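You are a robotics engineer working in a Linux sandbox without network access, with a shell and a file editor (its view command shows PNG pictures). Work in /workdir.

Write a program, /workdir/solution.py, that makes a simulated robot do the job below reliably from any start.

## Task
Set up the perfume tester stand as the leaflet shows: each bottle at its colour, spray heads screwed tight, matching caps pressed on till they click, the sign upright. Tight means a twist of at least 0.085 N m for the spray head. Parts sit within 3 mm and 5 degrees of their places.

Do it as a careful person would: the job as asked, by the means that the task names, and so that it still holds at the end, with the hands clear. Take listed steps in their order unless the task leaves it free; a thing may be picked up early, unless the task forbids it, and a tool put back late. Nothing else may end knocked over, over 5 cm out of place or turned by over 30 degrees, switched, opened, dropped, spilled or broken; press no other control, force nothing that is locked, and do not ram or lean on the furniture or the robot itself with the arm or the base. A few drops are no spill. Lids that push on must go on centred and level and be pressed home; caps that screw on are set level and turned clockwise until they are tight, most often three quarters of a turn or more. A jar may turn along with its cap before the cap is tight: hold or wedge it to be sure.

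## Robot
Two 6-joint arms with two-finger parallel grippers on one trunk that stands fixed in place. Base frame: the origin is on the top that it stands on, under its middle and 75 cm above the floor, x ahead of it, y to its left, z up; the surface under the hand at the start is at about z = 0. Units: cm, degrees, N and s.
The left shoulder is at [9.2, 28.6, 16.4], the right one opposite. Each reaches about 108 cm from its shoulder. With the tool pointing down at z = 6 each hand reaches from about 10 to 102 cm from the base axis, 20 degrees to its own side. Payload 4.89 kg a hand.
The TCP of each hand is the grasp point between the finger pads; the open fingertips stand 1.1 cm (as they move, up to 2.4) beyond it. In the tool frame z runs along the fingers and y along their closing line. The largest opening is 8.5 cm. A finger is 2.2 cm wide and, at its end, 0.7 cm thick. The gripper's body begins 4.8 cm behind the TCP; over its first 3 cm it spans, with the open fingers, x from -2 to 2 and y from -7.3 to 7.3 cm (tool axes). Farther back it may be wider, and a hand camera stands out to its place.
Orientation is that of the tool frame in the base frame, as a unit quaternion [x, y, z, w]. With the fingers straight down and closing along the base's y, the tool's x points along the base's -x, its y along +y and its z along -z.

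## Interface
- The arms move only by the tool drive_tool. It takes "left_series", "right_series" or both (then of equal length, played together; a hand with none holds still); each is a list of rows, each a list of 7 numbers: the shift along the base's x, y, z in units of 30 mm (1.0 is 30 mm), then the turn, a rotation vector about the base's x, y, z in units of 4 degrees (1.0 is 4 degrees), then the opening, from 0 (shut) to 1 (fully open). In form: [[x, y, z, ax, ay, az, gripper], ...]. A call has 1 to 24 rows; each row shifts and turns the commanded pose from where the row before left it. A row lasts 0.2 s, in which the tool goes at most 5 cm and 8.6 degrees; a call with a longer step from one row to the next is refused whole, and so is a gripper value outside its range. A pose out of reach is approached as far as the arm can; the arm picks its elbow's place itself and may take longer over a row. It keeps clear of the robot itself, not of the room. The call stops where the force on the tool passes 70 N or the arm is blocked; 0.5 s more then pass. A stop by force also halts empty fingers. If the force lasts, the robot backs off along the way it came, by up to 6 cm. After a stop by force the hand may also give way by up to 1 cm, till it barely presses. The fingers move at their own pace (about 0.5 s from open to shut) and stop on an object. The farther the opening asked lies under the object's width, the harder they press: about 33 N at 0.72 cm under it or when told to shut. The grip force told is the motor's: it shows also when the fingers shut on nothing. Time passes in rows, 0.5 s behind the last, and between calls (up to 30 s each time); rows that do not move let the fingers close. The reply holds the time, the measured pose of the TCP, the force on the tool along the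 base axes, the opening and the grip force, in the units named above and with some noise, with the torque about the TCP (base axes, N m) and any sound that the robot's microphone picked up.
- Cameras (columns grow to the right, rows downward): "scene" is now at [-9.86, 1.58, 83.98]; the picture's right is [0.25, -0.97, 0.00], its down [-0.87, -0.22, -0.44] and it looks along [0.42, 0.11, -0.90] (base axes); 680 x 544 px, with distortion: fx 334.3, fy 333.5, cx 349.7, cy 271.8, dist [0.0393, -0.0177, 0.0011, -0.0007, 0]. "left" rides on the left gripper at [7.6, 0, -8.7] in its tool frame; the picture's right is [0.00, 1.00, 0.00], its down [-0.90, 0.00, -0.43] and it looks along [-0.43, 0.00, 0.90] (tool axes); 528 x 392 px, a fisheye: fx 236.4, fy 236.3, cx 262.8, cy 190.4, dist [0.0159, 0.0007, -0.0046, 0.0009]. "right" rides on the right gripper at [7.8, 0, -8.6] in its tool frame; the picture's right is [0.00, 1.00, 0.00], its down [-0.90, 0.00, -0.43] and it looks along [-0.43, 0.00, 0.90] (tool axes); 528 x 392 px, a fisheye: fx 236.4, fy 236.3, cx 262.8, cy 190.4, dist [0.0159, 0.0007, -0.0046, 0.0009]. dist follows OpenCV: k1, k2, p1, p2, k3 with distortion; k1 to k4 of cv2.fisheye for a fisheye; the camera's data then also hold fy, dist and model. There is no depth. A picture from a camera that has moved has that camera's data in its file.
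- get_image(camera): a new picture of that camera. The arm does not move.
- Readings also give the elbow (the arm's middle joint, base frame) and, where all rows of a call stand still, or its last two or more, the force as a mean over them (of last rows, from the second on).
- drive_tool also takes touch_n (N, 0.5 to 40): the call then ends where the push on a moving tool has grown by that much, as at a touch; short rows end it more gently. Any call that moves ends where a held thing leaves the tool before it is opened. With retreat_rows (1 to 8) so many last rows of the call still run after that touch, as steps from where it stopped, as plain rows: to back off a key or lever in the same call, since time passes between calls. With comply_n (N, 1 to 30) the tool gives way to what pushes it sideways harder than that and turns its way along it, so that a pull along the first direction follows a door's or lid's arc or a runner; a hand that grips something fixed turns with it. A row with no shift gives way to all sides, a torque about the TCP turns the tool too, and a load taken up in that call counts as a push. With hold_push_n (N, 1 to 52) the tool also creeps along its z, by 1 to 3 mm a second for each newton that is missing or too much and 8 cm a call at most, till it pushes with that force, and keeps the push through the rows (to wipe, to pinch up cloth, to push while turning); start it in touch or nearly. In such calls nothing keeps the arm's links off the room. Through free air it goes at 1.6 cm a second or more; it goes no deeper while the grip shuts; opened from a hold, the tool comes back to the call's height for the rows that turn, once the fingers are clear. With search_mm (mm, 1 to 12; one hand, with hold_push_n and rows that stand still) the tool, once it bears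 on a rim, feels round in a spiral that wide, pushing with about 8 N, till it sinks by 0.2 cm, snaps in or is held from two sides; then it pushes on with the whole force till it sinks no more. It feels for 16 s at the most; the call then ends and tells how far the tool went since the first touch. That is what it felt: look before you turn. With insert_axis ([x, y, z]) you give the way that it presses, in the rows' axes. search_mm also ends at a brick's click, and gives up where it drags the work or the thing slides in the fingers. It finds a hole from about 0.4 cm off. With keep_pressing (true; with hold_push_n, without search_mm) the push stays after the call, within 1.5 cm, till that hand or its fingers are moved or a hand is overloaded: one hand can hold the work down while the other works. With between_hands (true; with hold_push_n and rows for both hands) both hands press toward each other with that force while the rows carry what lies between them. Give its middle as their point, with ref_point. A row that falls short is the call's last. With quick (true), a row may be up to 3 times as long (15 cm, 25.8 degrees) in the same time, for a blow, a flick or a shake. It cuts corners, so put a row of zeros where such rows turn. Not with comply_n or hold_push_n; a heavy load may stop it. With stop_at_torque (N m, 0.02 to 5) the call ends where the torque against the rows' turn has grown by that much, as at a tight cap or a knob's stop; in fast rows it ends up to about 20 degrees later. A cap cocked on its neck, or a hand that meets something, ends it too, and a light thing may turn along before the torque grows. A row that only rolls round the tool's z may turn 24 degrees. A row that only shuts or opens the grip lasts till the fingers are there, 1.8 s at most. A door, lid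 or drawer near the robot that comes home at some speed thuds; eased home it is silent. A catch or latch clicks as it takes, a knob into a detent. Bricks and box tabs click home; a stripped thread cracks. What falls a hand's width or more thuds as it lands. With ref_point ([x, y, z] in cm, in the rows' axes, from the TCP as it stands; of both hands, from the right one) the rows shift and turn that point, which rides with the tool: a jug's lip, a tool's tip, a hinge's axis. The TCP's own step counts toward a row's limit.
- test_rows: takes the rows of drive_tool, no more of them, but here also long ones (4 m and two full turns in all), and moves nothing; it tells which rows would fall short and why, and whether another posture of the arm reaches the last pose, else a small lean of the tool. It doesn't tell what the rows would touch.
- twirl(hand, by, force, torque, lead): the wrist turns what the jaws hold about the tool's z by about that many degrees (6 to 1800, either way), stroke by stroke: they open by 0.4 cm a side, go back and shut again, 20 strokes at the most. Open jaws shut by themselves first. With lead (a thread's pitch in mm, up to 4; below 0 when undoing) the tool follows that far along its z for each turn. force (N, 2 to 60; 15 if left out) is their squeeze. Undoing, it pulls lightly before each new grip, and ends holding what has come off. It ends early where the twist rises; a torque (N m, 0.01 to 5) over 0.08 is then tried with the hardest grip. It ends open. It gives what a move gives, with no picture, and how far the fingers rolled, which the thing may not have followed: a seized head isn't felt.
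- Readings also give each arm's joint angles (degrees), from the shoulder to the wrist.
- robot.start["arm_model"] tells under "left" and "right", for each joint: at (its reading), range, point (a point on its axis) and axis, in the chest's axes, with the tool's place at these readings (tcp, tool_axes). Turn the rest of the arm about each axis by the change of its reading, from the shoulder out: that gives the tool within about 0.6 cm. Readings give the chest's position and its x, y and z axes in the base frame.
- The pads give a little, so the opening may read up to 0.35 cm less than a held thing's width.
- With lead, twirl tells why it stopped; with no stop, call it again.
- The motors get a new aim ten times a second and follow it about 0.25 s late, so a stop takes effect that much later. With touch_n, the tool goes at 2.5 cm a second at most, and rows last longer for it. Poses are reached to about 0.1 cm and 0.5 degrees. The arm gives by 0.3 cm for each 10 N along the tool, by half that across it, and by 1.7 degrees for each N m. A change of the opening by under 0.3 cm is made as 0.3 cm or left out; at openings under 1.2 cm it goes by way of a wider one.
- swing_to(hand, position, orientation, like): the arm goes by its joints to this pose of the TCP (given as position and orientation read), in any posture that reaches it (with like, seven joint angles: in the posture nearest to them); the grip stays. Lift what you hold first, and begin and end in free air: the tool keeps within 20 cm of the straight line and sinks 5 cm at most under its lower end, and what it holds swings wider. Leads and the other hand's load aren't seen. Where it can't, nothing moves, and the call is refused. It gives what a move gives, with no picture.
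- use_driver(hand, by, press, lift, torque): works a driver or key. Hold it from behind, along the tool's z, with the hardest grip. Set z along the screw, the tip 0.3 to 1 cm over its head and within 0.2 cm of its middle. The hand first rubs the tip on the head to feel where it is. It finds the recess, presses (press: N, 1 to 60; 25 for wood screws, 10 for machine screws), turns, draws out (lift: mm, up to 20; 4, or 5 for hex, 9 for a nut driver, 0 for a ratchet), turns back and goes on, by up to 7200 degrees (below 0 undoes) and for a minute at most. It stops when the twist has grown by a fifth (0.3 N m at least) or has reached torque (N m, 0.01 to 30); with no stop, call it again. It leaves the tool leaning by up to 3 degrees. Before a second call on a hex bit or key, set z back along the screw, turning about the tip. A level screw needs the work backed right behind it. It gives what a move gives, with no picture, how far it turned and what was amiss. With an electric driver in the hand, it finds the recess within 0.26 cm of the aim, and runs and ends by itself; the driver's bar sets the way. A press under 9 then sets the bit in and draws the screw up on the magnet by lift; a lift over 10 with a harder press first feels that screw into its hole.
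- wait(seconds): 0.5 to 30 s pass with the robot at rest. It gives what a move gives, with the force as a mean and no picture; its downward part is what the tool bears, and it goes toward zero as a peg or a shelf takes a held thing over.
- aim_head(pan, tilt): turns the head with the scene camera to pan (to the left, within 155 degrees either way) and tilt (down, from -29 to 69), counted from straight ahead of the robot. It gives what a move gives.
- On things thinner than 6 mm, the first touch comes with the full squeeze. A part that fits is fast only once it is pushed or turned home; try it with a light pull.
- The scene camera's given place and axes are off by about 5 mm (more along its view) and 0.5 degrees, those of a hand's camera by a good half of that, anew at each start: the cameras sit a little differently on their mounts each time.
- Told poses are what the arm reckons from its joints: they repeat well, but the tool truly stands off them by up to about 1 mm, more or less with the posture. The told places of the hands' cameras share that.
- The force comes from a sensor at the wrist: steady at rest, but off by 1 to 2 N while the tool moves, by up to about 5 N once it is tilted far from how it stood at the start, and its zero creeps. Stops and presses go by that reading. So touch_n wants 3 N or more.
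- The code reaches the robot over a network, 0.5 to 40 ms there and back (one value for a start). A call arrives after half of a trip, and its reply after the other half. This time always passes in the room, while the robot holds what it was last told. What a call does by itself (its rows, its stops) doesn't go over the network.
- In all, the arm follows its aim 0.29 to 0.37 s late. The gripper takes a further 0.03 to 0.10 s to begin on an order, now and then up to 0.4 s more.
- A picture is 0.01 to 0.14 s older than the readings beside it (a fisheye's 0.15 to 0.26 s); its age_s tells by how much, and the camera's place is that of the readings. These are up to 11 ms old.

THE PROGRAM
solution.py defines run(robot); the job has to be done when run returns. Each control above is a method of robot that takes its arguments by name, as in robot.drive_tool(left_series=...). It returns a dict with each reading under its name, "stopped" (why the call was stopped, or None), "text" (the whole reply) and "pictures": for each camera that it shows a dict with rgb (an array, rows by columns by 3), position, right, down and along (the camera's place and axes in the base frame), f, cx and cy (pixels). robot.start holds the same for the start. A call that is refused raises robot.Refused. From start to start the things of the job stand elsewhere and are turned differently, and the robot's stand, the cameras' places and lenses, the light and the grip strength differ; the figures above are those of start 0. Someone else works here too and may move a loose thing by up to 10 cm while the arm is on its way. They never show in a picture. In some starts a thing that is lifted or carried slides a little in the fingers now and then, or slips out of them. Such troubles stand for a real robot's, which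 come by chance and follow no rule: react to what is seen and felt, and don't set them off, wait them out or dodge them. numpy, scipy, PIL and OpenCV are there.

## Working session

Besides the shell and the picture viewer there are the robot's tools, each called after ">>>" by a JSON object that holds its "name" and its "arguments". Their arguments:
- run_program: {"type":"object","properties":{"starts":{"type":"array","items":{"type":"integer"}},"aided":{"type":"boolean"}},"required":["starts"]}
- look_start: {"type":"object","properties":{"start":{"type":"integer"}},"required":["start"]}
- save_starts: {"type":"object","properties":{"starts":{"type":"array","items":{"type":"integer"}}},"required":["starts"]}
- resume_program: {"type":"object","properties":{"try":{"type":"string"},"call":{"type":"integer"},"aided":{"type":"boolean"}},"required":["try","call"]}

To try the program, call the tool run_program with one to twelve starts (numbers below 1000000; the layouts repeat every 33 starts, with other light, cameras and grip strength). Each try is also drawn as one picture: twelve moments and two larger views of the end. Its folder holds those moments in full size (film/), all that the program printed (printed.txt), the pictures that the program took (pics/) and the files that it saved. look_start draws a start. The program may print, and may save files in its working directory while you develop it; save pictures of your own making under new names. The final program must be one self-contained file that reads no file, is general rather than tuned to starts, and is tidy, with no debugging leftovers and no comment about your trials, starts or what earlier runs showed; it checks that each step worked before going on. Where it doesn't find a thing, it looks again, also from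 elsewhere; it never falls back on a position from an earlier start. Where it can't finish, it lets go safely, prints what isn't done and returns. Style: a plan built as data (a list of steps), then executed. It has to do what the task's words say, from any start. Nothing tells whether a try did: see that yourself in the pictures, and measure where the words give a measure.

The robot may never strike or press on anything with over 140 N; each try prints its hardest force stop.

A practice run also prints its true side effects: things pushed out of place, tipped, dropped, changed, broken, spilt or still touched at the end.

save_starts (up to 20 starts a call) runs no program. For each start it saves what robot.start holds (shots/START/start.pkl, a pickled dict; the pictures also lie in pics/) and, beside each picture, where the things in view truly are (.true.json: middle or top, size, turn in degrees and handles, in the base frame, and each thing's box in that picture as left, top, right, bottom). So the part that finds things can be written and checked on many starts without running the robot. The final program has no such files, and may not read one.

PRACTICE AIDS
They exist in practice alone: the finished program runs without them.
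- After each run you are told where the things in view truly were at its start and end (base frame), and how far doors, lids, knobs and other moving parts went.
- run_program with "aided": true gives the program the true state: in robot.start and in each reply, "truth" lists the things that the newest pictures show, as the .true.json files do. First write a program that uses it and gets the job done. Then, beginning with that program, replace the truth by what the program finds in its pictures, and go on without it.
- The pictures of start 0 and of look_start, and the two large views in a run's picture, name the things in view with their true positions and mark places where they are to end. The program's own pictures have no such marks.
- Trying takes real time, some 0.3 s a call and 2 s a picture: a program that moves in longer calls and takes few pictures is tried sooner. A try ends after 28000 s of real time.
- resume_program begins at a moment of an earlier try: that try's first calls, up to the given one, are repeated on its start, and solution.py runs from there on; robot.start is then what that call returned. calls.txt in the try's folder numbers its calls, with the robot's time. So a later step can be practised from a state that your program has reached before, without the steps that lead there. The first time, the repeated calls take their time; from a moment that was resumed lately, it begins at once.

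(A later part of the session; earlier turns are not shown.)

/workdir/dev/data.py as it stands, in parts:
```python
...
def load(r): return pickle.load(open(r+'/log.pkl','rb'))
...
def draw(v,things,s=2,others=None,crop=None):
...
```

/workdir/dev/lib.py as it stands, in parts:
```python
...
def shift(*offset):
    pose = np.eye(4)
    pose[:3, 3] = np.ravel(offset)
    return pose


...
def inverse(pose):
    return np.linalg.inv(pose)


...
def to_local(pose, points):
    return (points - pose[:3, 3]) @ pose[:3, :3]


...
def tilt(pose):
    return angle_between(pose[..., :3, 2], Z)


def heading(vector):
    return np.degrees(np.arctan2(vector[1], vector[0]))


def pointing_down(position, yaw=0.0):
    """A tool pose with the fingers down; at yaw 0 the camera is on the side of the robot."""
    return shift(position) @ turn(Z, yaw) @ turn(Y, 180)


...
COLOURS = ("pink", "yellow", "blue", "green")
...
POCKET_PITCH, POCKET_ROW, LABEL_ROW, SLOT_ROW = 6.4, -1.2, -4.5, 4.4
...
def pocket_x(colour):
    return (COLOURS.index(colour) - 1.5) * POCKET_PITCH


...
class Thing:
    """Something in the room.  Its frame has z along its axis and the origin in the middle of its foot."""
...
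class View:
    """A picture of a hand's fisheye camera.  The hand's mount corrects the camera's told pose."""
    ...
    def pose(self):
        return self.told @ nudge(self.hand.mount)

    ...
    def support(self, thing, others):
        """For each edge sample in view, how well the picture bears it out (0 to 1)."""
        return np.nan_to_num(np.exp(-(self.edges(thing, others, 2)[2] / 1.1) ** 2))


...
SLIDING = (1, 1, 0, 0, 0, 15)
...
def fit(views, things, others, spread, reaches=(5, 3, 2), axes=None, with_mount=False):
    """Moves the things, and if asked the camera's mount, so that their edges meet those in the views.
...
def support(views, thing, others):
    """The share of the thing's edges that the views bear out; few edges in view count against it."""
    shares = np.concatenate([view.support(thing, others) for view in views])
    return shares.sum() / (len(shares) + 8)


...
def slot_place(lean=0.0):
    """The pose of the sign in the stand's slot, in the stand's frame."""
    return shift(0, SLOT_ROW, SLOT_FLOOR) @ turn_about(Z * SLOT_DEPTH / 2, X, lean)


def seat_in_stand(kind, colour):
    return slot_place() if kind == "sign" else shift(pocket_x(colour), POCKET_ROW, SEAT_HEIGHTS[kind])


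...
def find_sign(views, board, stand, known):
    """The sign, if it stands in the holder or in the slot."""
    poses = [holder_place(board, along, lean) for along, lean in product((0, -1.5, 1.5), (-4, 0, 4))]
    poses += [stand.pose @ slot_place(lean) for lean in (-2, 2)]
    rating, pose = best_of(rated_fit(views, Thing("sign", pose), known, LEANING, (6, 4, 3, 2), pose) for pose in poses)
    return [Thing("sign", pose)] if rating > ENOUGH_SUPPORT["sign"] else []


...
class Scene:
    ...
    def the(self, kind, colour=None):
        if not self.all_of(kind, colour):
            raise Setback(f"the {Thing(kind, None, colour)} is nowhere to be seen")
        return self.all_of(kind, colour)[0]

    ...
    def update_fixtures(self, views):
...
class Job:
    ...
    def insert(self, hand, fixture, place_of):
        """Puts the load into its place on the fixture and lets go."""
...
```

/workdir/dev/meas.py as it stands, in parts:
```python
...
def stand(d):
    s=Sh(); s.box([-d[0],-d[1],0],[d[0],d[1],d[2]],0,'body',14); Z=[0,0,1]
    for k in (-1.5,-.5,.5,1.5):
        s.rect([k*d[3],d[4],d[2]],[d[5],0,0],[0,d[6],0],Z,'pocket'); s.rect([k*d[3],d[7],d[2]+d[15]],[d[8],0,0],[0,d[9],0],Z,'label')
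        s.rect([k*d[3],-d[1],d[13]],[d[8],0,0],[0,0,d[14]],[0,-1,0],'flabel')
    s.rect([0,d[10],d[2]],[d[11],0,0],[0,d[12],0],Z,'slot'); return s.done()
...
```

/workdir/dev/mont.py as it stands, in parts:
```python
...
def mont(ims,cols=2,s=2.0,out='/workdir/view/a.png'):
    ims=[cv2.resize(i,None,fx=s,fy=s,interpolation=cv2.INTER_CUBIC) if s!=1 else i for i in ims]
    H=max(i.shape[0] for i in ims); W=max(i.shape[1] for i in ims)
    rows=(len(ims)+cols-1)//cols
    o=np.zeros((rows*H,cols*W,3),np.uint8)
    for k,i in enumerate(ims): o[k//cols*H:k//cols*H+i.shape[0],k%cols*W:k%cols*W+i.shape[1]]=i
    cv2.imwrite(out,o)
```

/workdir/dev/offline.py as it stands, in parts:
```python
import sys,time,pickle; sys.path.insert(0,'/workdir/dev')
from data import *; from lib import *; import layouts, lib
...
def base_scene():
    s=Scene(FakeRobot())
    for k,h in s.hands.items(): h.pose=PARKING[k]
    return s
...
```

View /workdir/view/a.png

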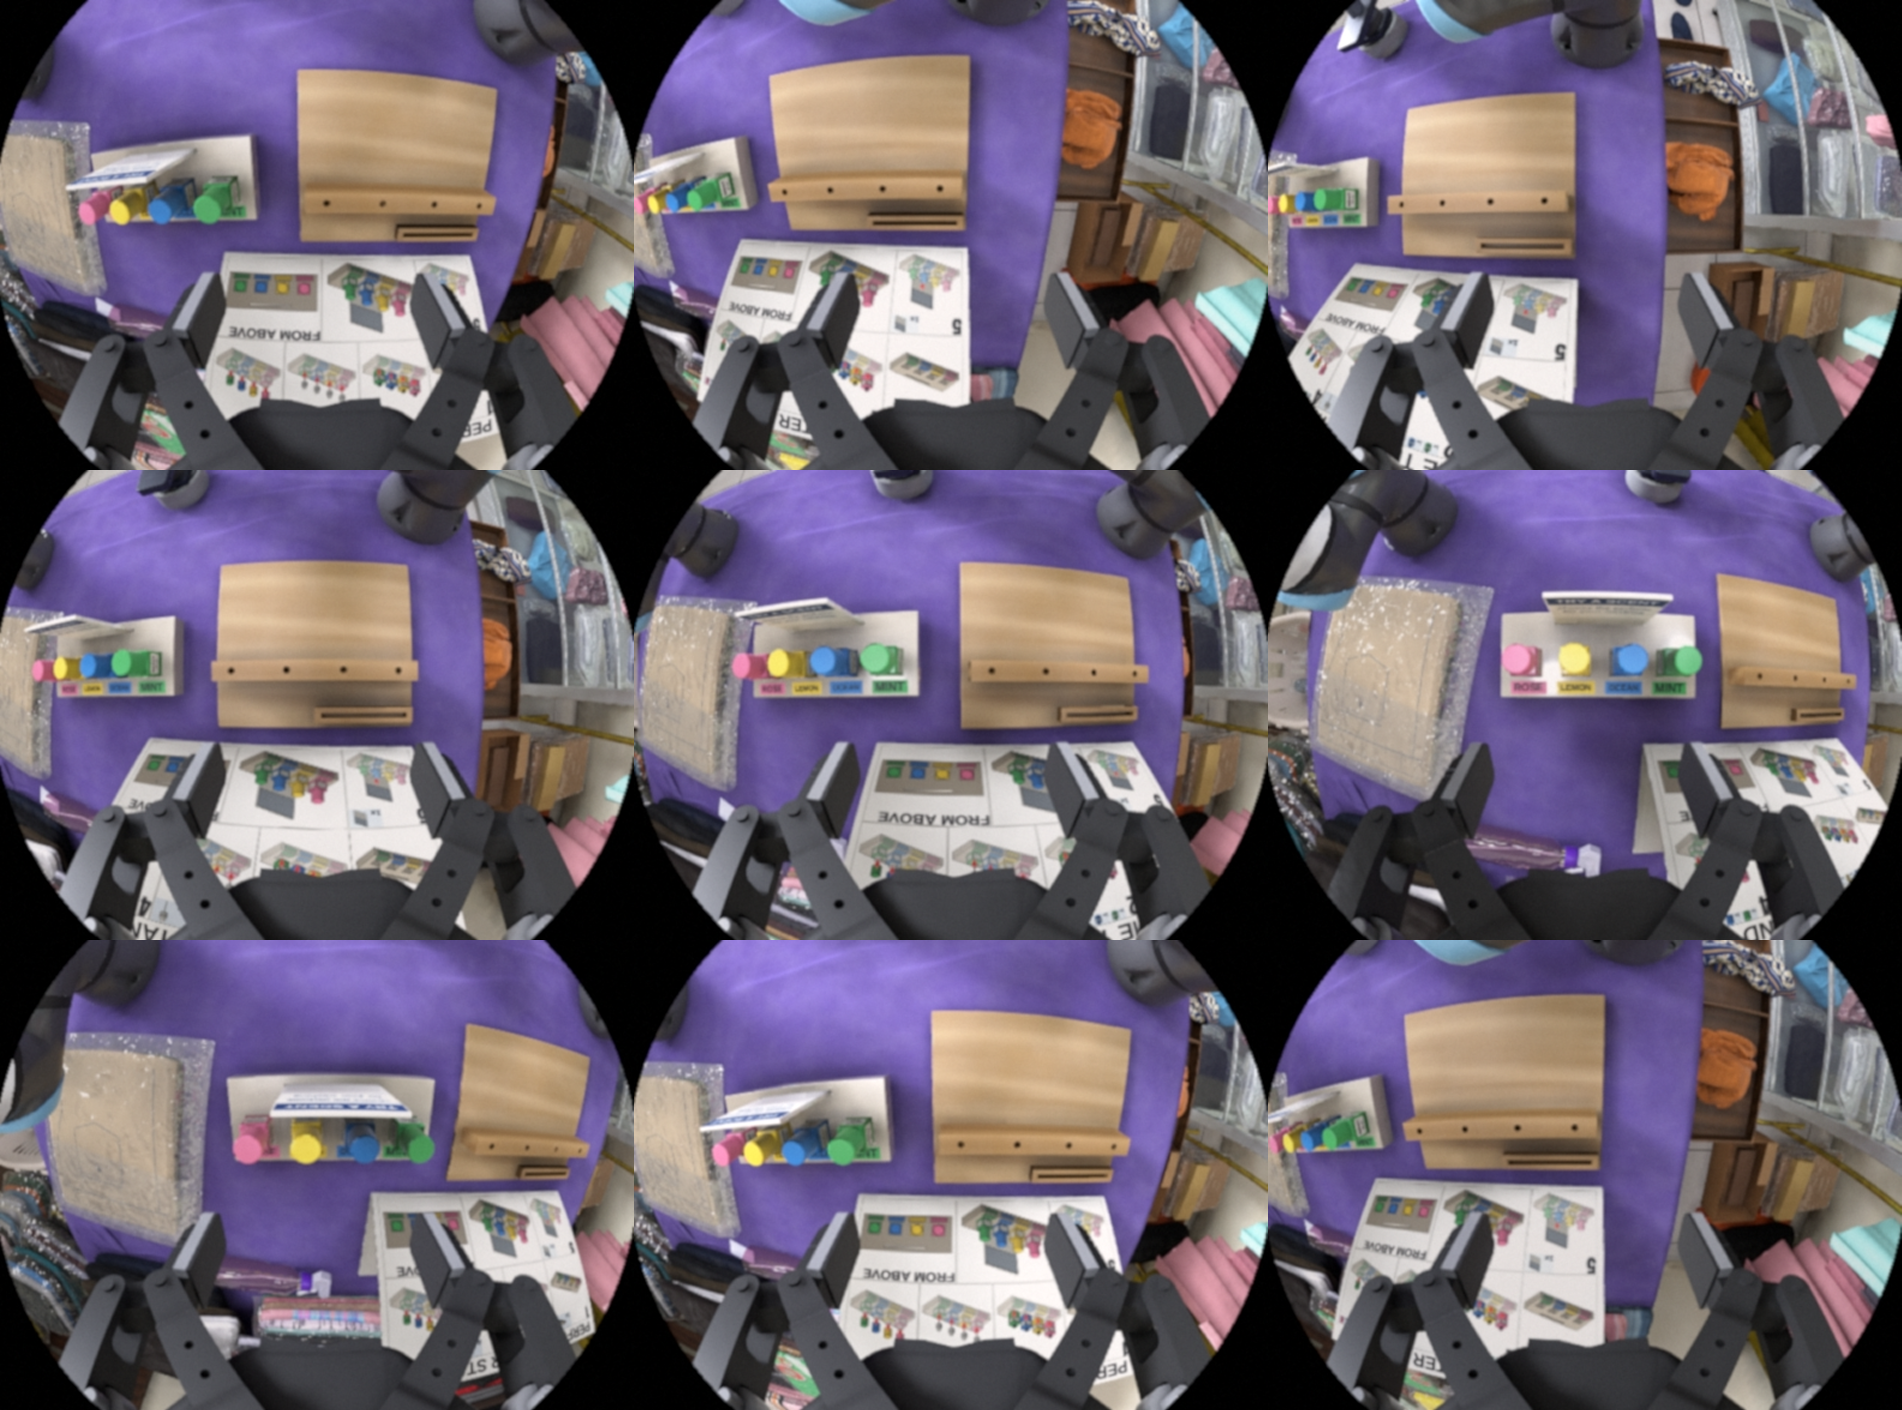

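```bash
cd /workdir/dev; cat > replay.py <<'EOF'
import sys,json,glob; sys.path.insert(0,'/workdir/dev')
from offline import *
import cv2; from mont import *
class H:
    def __init__(s): s.mount=np.zeros(6); s.width=8.5; s.pose=np.eye(4)
CAM=np.eye(4); CAM[:3,3]=[7.6,0,-8.7]; a=np.radians(25.4); CAM[:3,:3]=np.column_stack([[0,1,0],[-np.cos(a),0,-np.sin(a)],[-np.sin(a),0,np.cos(a)]])
def view(p,hand,close=False,width=8.5):
    d=json.load(open(p.replace('.png','.json'))); d['rgb']=cv2.imread(p)[:,:,::-1].copy()
    T=shift(d['position']); T[:3,:3]=np.column_stack([d['right'],d['down'],d['along']])
    hand.pose=T@inverse(CAM); hand.width=width
    return View(d,hand,close)
def finished(stand,lean=0):
    T=[stand]
    for c in COLOURS:
        T.append(Thing('bottle',stand.pose@seat_in_stand('bottle',c),c)); T.append(Thing('head',stand.pose@shift(pocket_x(c),POCKET_ROW,2.8))); T.append(Thing('cap',stand.pose@seat_in_stand('cap',c),c))
    T.append(Thing('sign',stand.pose@slot_place(lean))); return T
EOF
cat > t_2019.py <<'EOF'
from replay import *
P=sorted(glob.glob('/workdir/runs/038_start2019/pics/*_left.png'))
h=H(); V=[view(p,h) for p in P[-7:]]; cal=[view(p,h) for p in P[1:11]]
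s=base_scene(); print(s.update_fixtures(cal[:7])); st=s.the('stand'); b=s.the('board')
fit(cal,[st,b],[],SLIDING,(8,6,4,3,2,1.5),with_mount=True); print(h.mount)
s2=base_scene(); print(s2.update_fixtures(V)); st=s2.the('stand'); b=s2.the('board'); print(st.centre,heading(st.pose[:3,0]))
T=finished(st)+[b]; fit(V,[st],T,SLIDING,(6,4,3,2)); T=finished(st)+[b]; print(st.centre,heading(st.pose[:3,0]))
for t in T: 
    sh=np.concatenate([v.support(t,T) for v in V]); print(t,len(sh),sh.mean() if len(sh) else None)
for lean in (-2.3,0,2.3):
    T=finished(st,lean)+[b]; t=T[-2]
    print(lean,[(len(x),round(x.mean(),2)) for x in [v.support(t,T) for v in V] if len(x)])
sg=find_sign(V,b,st,T[:-2]+[b]); print(to_local(st.pose,sg[0].centre),tilt(sg[0].pose),support(V,sg[0],T[:-2]))
T=finished(st,0)+[b]
mont([draw(v,T,2) for v in V[2:6]],2,1)
EOF
python t_2019.py
```

```text
True
[-0.07  0.05 -0.14  0.01 -0.02 -0.04]
True
[32.38 -9.95  1.8 ] 90.30140395322822
[32.4  -9.96  1.8 ] 90.35793801146413
stand 1271 0.6153429494304058
pink bottle 64 0.46269203790727936
spray head 0 None
pink cap 184 0.5576181347373799
yellow bottle 98 0.49282555704739256
spray head 0 None
yellow cap 231 0.631869023052113
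blue bottle 129 0.37464121353681956
spray head 0 None
blue cap 263 0.5664247881243177
green bottle 243 0.48799199582872665
spray head 0 None
green cap 282 0.505209865917767
sign 462 0.17679181294771285
board 1421 0.8090095605229277
-2.3 [(27, np.float64(0.41)), (108, np.float64(0.17)), (121, np.float64(0.14)), (100, np.float64(0.06)), (34, np.float64(0.25)), (64, np.float64(0.24)), (26, np.float64(0.27))]
0 [(27, np.float64(0.44)), (75, np.float64(0.21)), (113, np.float64(0.13)), (92, np.float64(0.09)), (65, np.float64(0.17)), (64, np.float64(0.19)), (26, np.float64(0.29))]
2.3 [(27, np.float64(0.45)), (64, np.float64(0.3)), (83, np.float64(0.21)), (77, np.float64(0.23)), (87, np.float64(0.04)), (87, np.float64(0.24)), (27, np.float64(0.55))]
[0.1  4.25 9.02] 1.1370288156047976 0.6858845743590719
```

View /workdir/view/a.png

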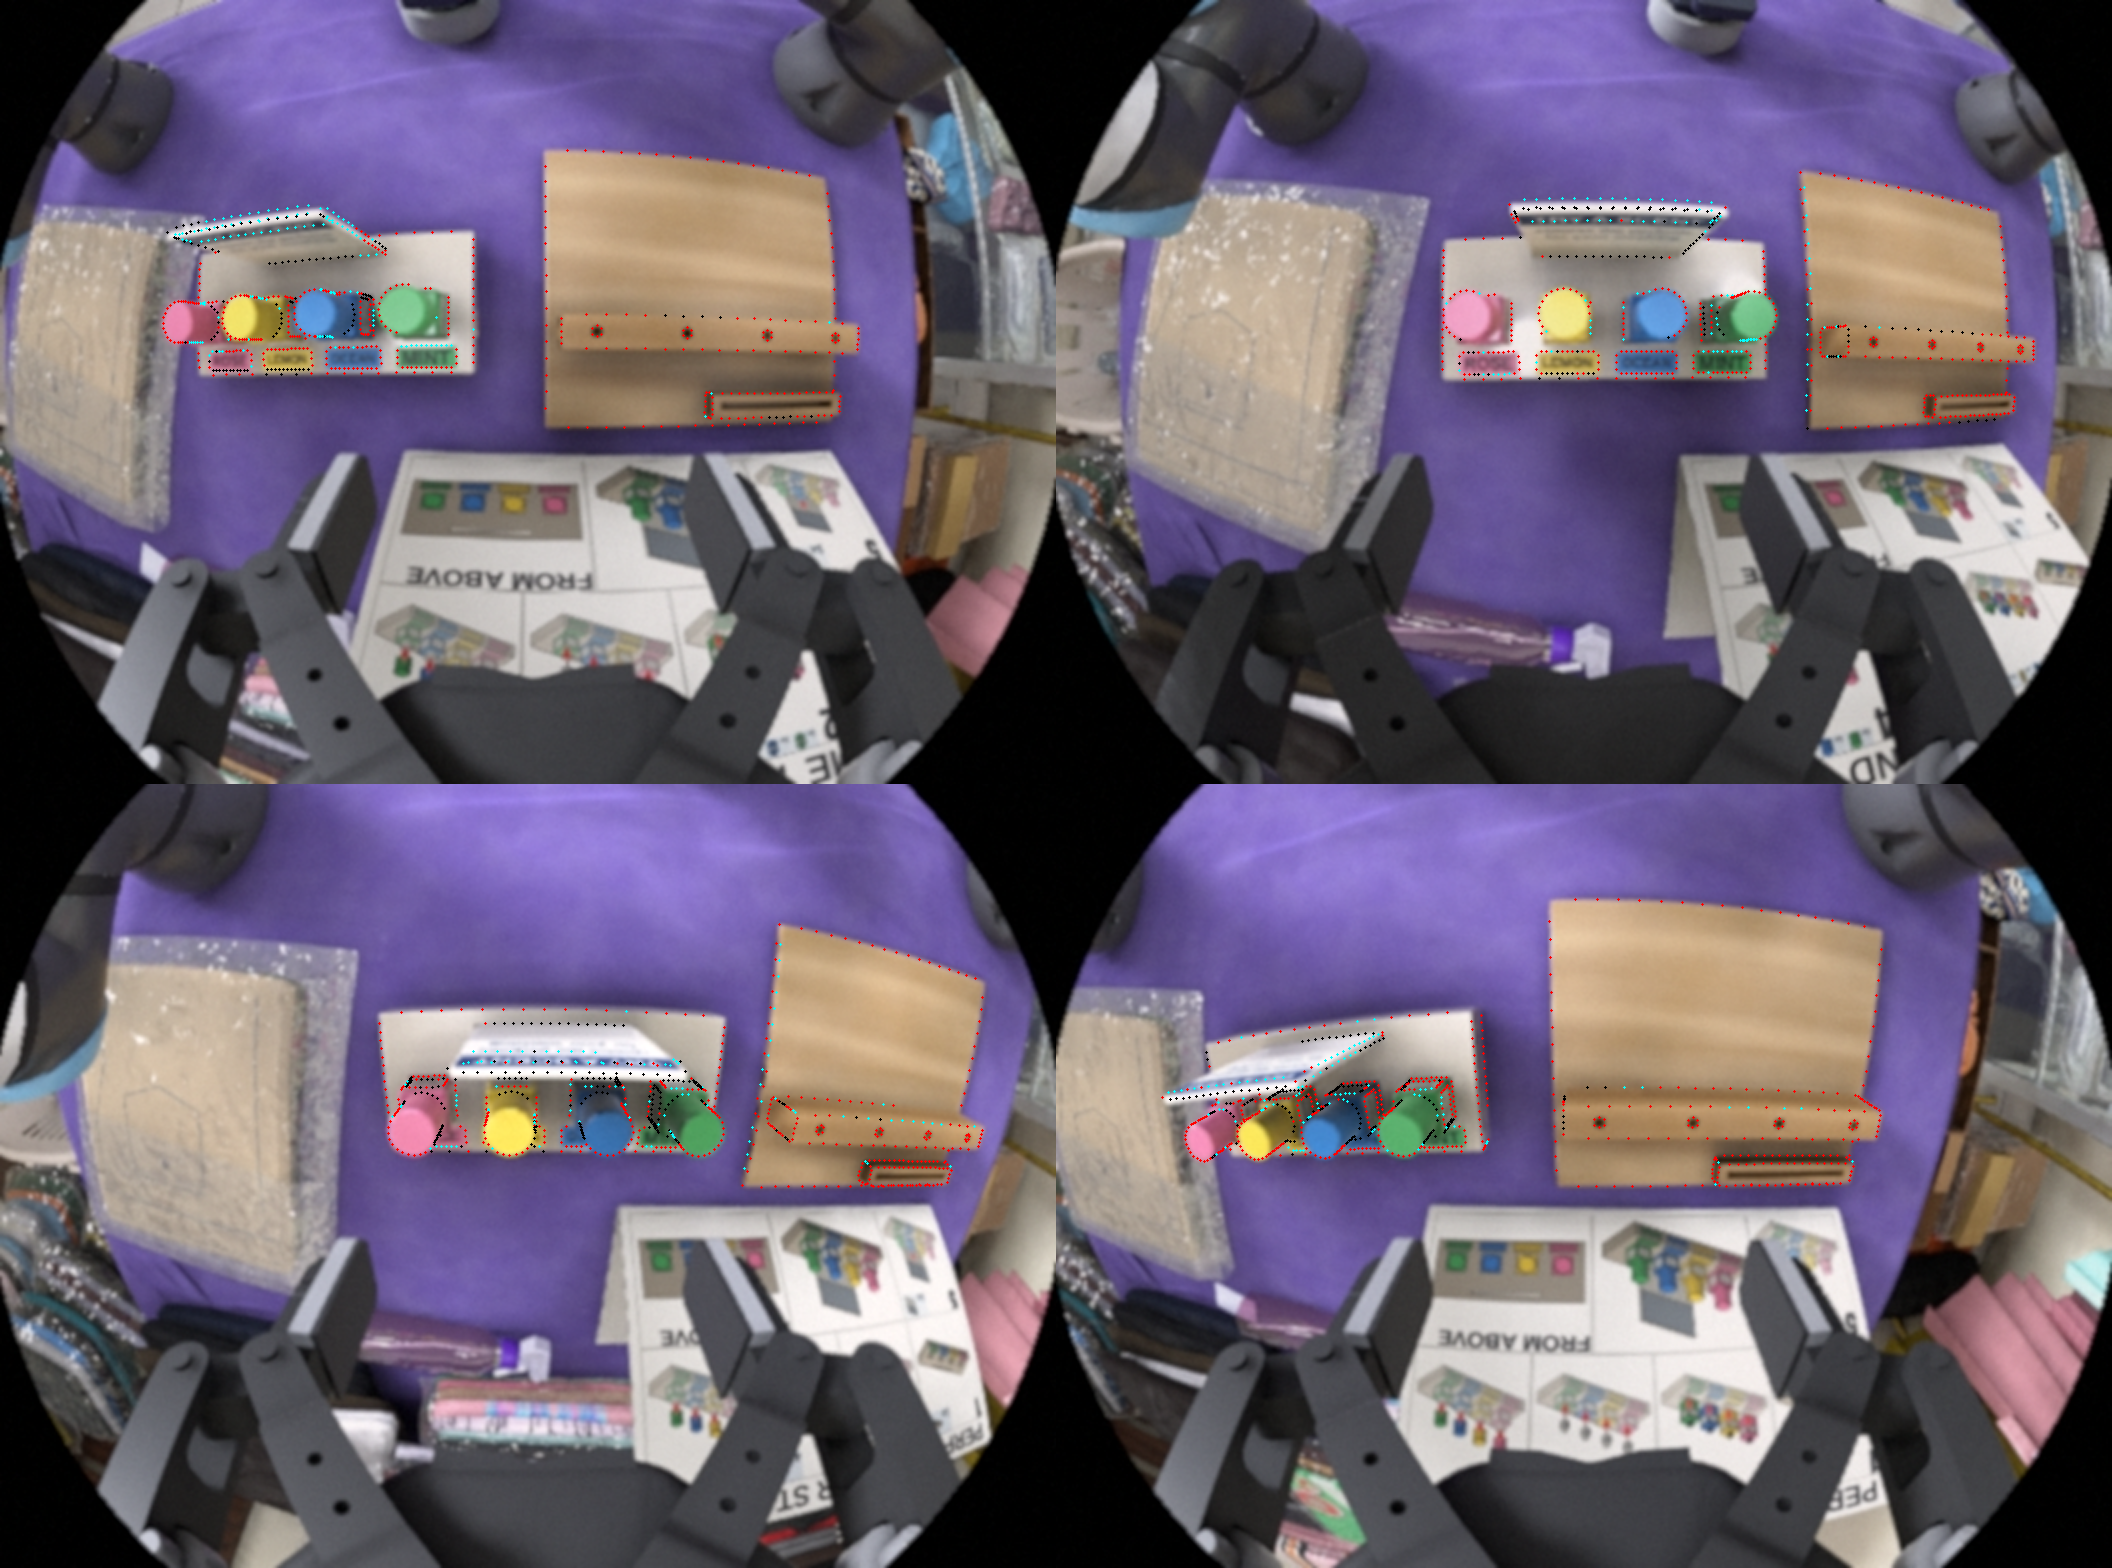

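```bash
cd /workdir; for r in runs/038_*; do echo "== $r $(tail -1 $r/calls.txt)"; cat $r/printed.txt; done; cat src/p8*.py; cat dev/ed.py
```

```text
== runs/038_start2013 357 988.8 s drive_tool
The tester stand is set up.
== runs/038_start2014 553 1397.8 s drive_tool
seat the yellow bottle: there is no room to grasp the yellow bottle
seat the yellow bottle: there is no room to grasp the yellow bottle
seat the yellow bottle: the yellow bottle isn't where it was
seat the pink spray head: the spray head won't go into its place
seat the green spray head: the spray head slipped out of the fingers
The tester stand is set up.
== runs/038_start2016 411 1058.5 s drive_tool
seat the yellow bottle: the yellow bottle slipped out of the fingers
seat the green cap: the green cap isn't where it was
The tester stand is set up.
== runs/038_start2017 374 1054.9 s drive_tool
The tester stand is set up.
== runs/038_start2019 587 1317.5 s drive_tool
seat the blue spray head: the stand isn't where it was
seat the blue cap: the blue cap isn't where it was
check: not all is in its place
check: not all is in its place
check: not all is in its place
check: not all is in its place
check: not all is in its place
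check: not all is in its place
Not done: seat the sign, straighten the sign, check
== runs/038_start2020 353 1008.4 s drive_tool
The tester stand is set up.
== runs/038_start2023 454 1190.2 s drive_tool
seat the yellow spray head: the spray head isn't where it was
The tester stand is set up.
== runs/038_start2025 392 1044.4 s drive_tool
The tester stand is set up.
== runs/038_start2026 446 1168.8 s drive_tool
seat the pink bottle: the pink bottle slipped out of the fingers
seat the pink bottle: the left hand was stopped: stopped in row 2 (left hand): the held thing left the tool; the commanded pose is now the measured one
seat the blue spray head: the spray head slipped out of the fingers
The tester stand is set up.
== runs/038_start2028 414 1077.9 s drive_tool
seat the green spray head: there is no clear way for the spray head
The tester stand is set up.
== runs/038_start2029 392 1084.2 s drive_tool
seat the blue spray head: the fingers shut to 0.0 cm on the spray head
The tester stand is set up.
== runs/038_start2031 425 1134.3 s drive_tool
The tester stand is set up.
# ---------------------------------------------------------------------------------- grasps

HOVER = 5.0
GRIP_PLACES = {  # kind: width, height of the grip point, and how far the fingertips go past it from above
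    "bottle": (BOTTLE_WIDTH, 4.9, 0.8), "cap": (CAP_WIDTH, 2.5, 0.45), "head": (COLLAR_WIDTH, 5.3, 0.4)}
SEATING_LEAN = {"bottle": 15, "cap": 15, "head": 75, "sign": 0}
MOVE_COST, RIGHT_HAND_COST, DEAD_END_COST = 1.0, 1.5, 2.0


@dataclass(eq=False)
class Grasp:
    """A tool pose in a part's frame.  The lean is that of the fingers from the part's axis."""
    pose: np.ndarray
    width: float
    lean: float
    cost: float = 0.0


def end_pinches(low, high, past, cost, roll=0, aside=0.0):
    """The two grasps that close along a part's axis on what lies between two heights, for where no other fits."""
    middle, length = shift(Z * (low + high) / 2) @ turn(Z, roll) @ turn(X, 90), high - low
    return [Grasp(middle @ turn(Z, side) @ shift(aside, 0, past - fingertip(length)), length, 90, cost) for side in (0, 180)]


@lru_cache
def grasps(kind):
    if kind == "sign":
        return [Grasp(pointing_down((x, 0, SIGN_HEIGHT - 0.6), yaw), SIGN_THICKNESS, 0, abs(x) / 4)
                for x, yaw in product((0, -2, 2), (0, 180))]
    (width, height, depth), found = GRIP_PLACES[kind], []
    for lean in range(-165, 181, 15):
        sine, cosine = np.abs([np.sin(np.radians(lean)), np.cos(np.radians(lean))])
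        above_table = (width / 2 - 0.28 - 1.1 * cosine) / max(sine, 1e-6)
        deep = depth + 0.5 * sine if above_table < -0.15 else min(depth + 0.5 * sine, above_table)
        for past, cost in ((deep, max(0.3 - deep, 0)), (deep - 0.65, 0.5))[:1 + (sine > 0.9)]:
            pose = shift(Z * height) @ turn(Y, 180 + lean) @ shift(Z * (past - fingertip(width)))
            found.append(Grasp(pose, width, abs(lean), cost + 0.002 * abs(lean)))
    if kind == "head":  # on the collar, just over the button, or else beside the tube
        for aside in (0, -0.35, 0.35, -0.65, 0.65, -0.95, 0.95):
            found += end_pinches(COLLAR_FOOT - 0.1, COLLAR_TOP - 0.1, -0.64, 0.8 + 0.2 * abs(aside), aside=aside)
        for aside in (-1.4, 1.4):
            found += end_pinches(COLLAR_FOOT, HEAD_HEIGHT, 0.45, 1.8, aside=aside)
    elif kind == "cap":
        found += end_pinches(0, CAP_HEIGHT, 0.85, 1.5)
    else:
        found += [Grasp(pointing_down((aside, 0, height - depth + fingertip(width))), width, 0, 0.6) for aside in (-0.8, 0.8)]
        for roll in range(-30, 46, 15):
            found += end_pinches(0, BOTTLE_HEIGHT, 0.9, 2.5, roll=roll)
    return found


@lru_cache
def spins(kind):
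    """The turns about its axis that leave a part as it was."""
    return np.array([turn(Z, angle) for angle in np.arange(0, 360, {"bottle": 90, "cap": 15, "head": 7.5, "sign": 360}[kind])])


def squared_up(thing):
    """The pose of a round part with its x level, so that one of its spins has level fingers."""
    level = np.cross(Z, thing.axis)
    if thing.kind in ("bottle", "sign") or np.linalg.norm(level) < 0.02:
        return thing.pose
    return thing.pose @ turn(Z, heading(level @ thing.pose[:3, :3]))


def grasp_costs(scene, hand, thing, pose, choices):
    """For each grasp and spin, the tool pose that holds the thing at this pose, and how awkward that is."""
    tools = pose @ spins(thing.kind) @ np.array([grasp.pose for grasp in choices])[:, None]
    widths = np.array([grasp.width for grasp in choices])
    leans, closing = 180 - tilt(tools), np.abs(tools[..., 2, 1])
    costs = np.where((leans < 72) & (closing < 0.45), 0.008 * leans + closing, np.inf)
    costs += sum(DEAD_END_COST * (np.linalg.norm(tools[..., :3, 3] - end, axis=2) < 0.6) for end in scene.dead_ends)
    roomiest = np.full(costs.shape, 1.3)
    for width, height in product(set(widths), (None, 0, 0.7, 2, 4, 7, 11, 15)):
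        left = (costs < np.inf) & (widths == width)[:, None]
        if left.any():
            opening, rise = (width, 0) if height is None else (width + 2 * FINGER_ROOM, height)
            lift = shift(way_out(pose) * min(rise, HOVER) + Z * max(rise - HOVER, 0))
            gaps = scene.gaps(hand, lift @ tools[left], opening, thing)
            costs[left] += np.where(gaps < LEAST_GAP, np.inf, 0)
            roomiest[left] = np.minimum(roomiest[left], np.maximum(gaps, 0) + (rise == 0))
    return tools, costs + 1.4 * (1.3 - roomiest) ** 2


def roll_costs(hand, tools):
    """A slight liking for tool poses that roll the wrist little."""
    return 0.0008 * np.abs(np.nan_to_num(hand.arm.joints(tools.reshape(-1, 4, 4))[:, 5])).reshape(tools.shape[:-2])


def place_costs(scene, hand, thing, pose):
    """For each grasp, how awkward it is at best with the thing at this pose."""
    return grasp_costs(scene, hand, thing, pose, grasps(thing.kind))[1].min(1)


# ---------------------------------------------------------------------------------- planning

@dataclass
class Move:
    """The next move of a part: the cost of all its moves, and of each grasp from the destination on."""
    cost: float
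    hand: Hand
    destination: np.ndarray
    onward: np.ndarray
    last: bool


def resting_places(scene, thing, count=5):
    """Poses in which the part could be put down on the way."""
    turns = [turn(Z, yaw) @ turn(X, 90) for yaw in range(0, 360, 45)]
    if thing.kind != "head":
        turns = [np.eye(4), turn(Z, 45)][:1 + (thing.kind == "bottle")] + turns[::2]
    spots = list(scene.table.free_spots(scene.besides(thing), count))
    if not spots:
        raise Setback(f"there is no room to put the {thing} down")
    poses = np.array([shift(spot) @ turned @ shift(-thing.shape.centre) for spot in spots for turned in turns])
    places = list(settled(thing.kind, poses, scene.things))
    if thing.kind == "head":
        holes = [scene.the("board").pose @ shift(RACK_ROW, (k - 1.5) * RACK_PITCH, RACK_TOP - COLLAR_FOOT) for k in range(4)]
        places += [hole for hole in holes
                   if all(other.distance(to_world(hole, Z * HEAD_HEIGHT)) > 1.5 for other in scene.besides(thing))]
    return places


def plan_moves(scene, thing, seat, hands):
    """The first of the cheapest moves, three at most, that bring the thing to its seat.

    With no seat given, the first move puts it aside, where it can be taken up well.
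    """
    own = np.array([grasp.cost for grasp in grasps(thing.kind)])
    unfit = np.array([np.inf if grasp.lean > SEATING_LEAN[thing.kind] else max(-grasp.pose[2, 0], 0)
                      for grasp in grasps(thing.kind)])  # the camera aims best from above

    def costs_at(pose):
        return np.array([place_costs(scene, hand, thing, pose) for hand in hands])

    aside, moving = seat is None, MOVE_COST + own + np.array([[RIGHT_HAND_COST * (hand.name == "right")] for hand in hands])
    start, places, onward = costs_at(squared_up(thing)), [seat], [moving + unfit + (0 if aside else costs_at(seat))]
    if (aside or (start + onward[0]).min() > 2.2 * MOVE_COST) and start.min() < np.inf:
        places += resting_places(scene, thing)
        resting = [costs_at(place) for place in places[1:]]
        for _ in range(2):
            best = np.min(onward, axis=0)
            onward = onward[:1] + [moving + costs + (costs + best).min() for costs in resting]
    totals = start + np.array(onward)
    totals[0] += np.inf if aside else 0
    place, number, _ = np.unravel_index(totals.argmin(), totals.shape)
    return Move(totals.min(), hands[number], places[place], onward[place][number], place == 0)


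def sub(path, old, new, count=1):
    path='/workdir/'+path; s=open(path).read(); assert old in s, (path, old); open(path,'w').write(s.replace(old,new,count))
def between(path, a, b, new):
    path='/workdir/'+path; s=open(path).read(); i=s.index(a); j=s.index(b,i+1) if b else len(s); open(path,'w').write(s[:i]+new+s[j:])
P1,P2,P3,P4,P5,P6,P7,P8,P9=['src/'+n+'.py' for n in 'p1_geometry p2_shapes p3_views p4_finding p5_arm p6_hand p7_scene p8_planner p9_job'.split()]
```

View /workdir/runs/038_start2014/film.png

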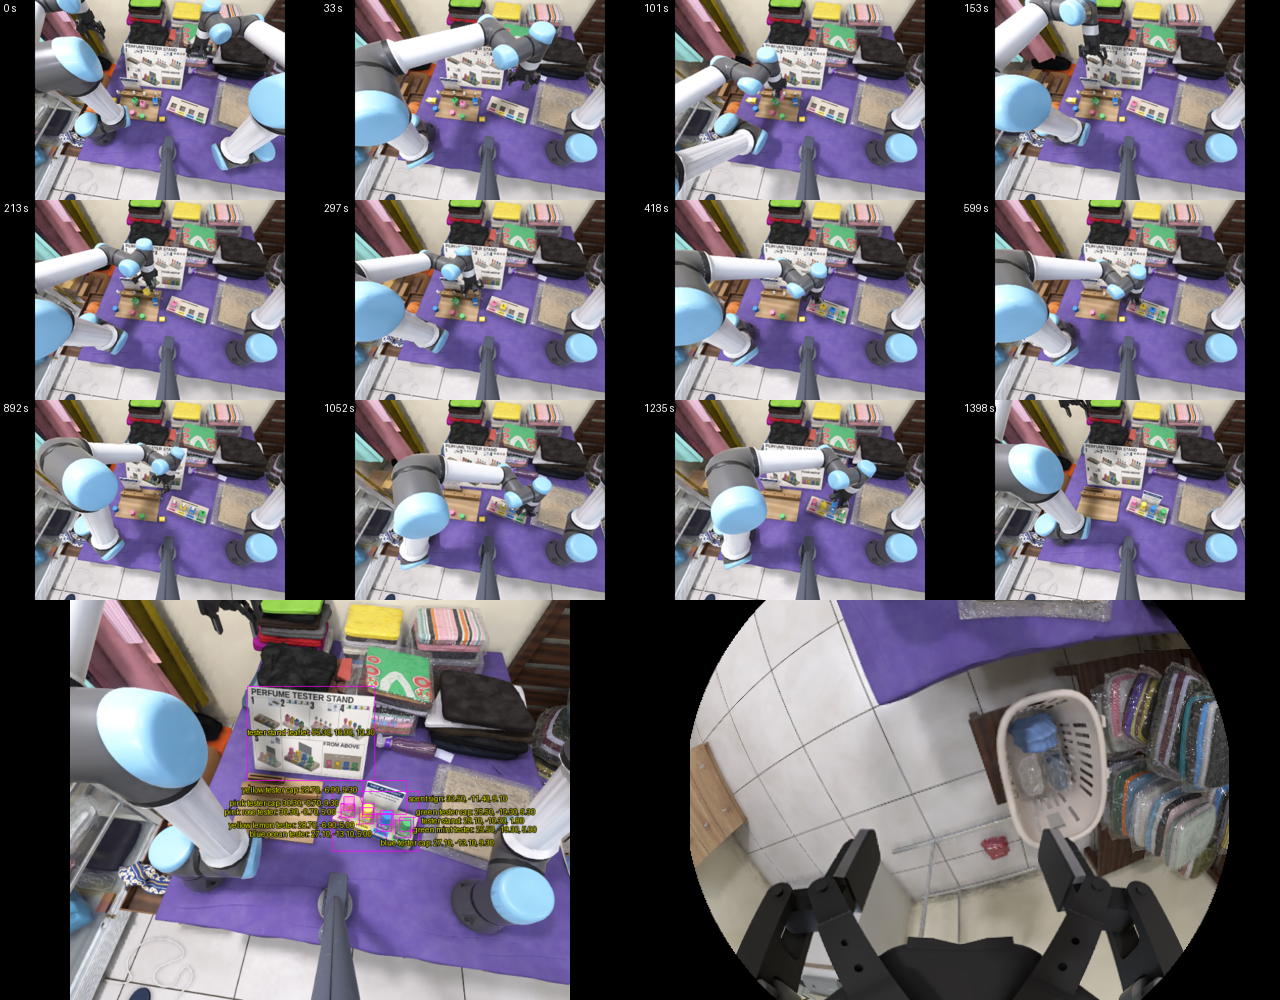

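```bash
cd /workdir/dev; ls /workdir/runs/038_start2014/pics/ | grep png | head -70 | tr '\n' ' '; python - <<'EOF'
import cv2,glob; from mont import *
P=sorted(glob.glob('/workdir/runs/038_start2014/pics/*_left.png'))
ims=[]
for p in [P[k] for k in (2,7,11,12,13,14,15,16,17,18,19,20,21,22,23,24,25,26,27,28)]:
    i=cv2.imread(p); cv2.putText(i,p.split('/')[-1][:3],(5,20),0,0.7,(0,255,255),2); ims.append(i)
mont(ims,4,1)
EOF
```

```text
000_left.png 000_right.png 000_scene.png 009_left.png 014_left.png 019_left.png 024_left.png 028_left.png 031_left.png 035_left.png 039_left.png 042_left.png 044_left.png 048_left.png 057_left.png 066_left.png 069_left.png 072_left.png 074_left.png 076_left.png 078_left.png 081_left.png 083_left.png 086_left.png 089_left.png 091_left.png 094_left.png 096_left.png 098_left.png 101_left.png 103_left.png 106_left.png 109_left.png 111_left.png 114_left.png 116_left.png 118_left.png 120_left.png 123_left.png 125_left.png 136_left.png 144_left.png 156_left.png 164_left.png 172_left.png 179_left.png 186_left.png 193_left.png 201_left.png 210_left.png 220_left.png 233_left.png 241_left.png 251_left.png 253_left.png 255_left.png 257_left.png 259_left.png 261_left.png 263_left.png 266_left.png 273_left.png 275_left.png 277_left.png 279_left.png 281_left.png 283_left.png 286_left.png 288_left.png 295_left.png 
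```

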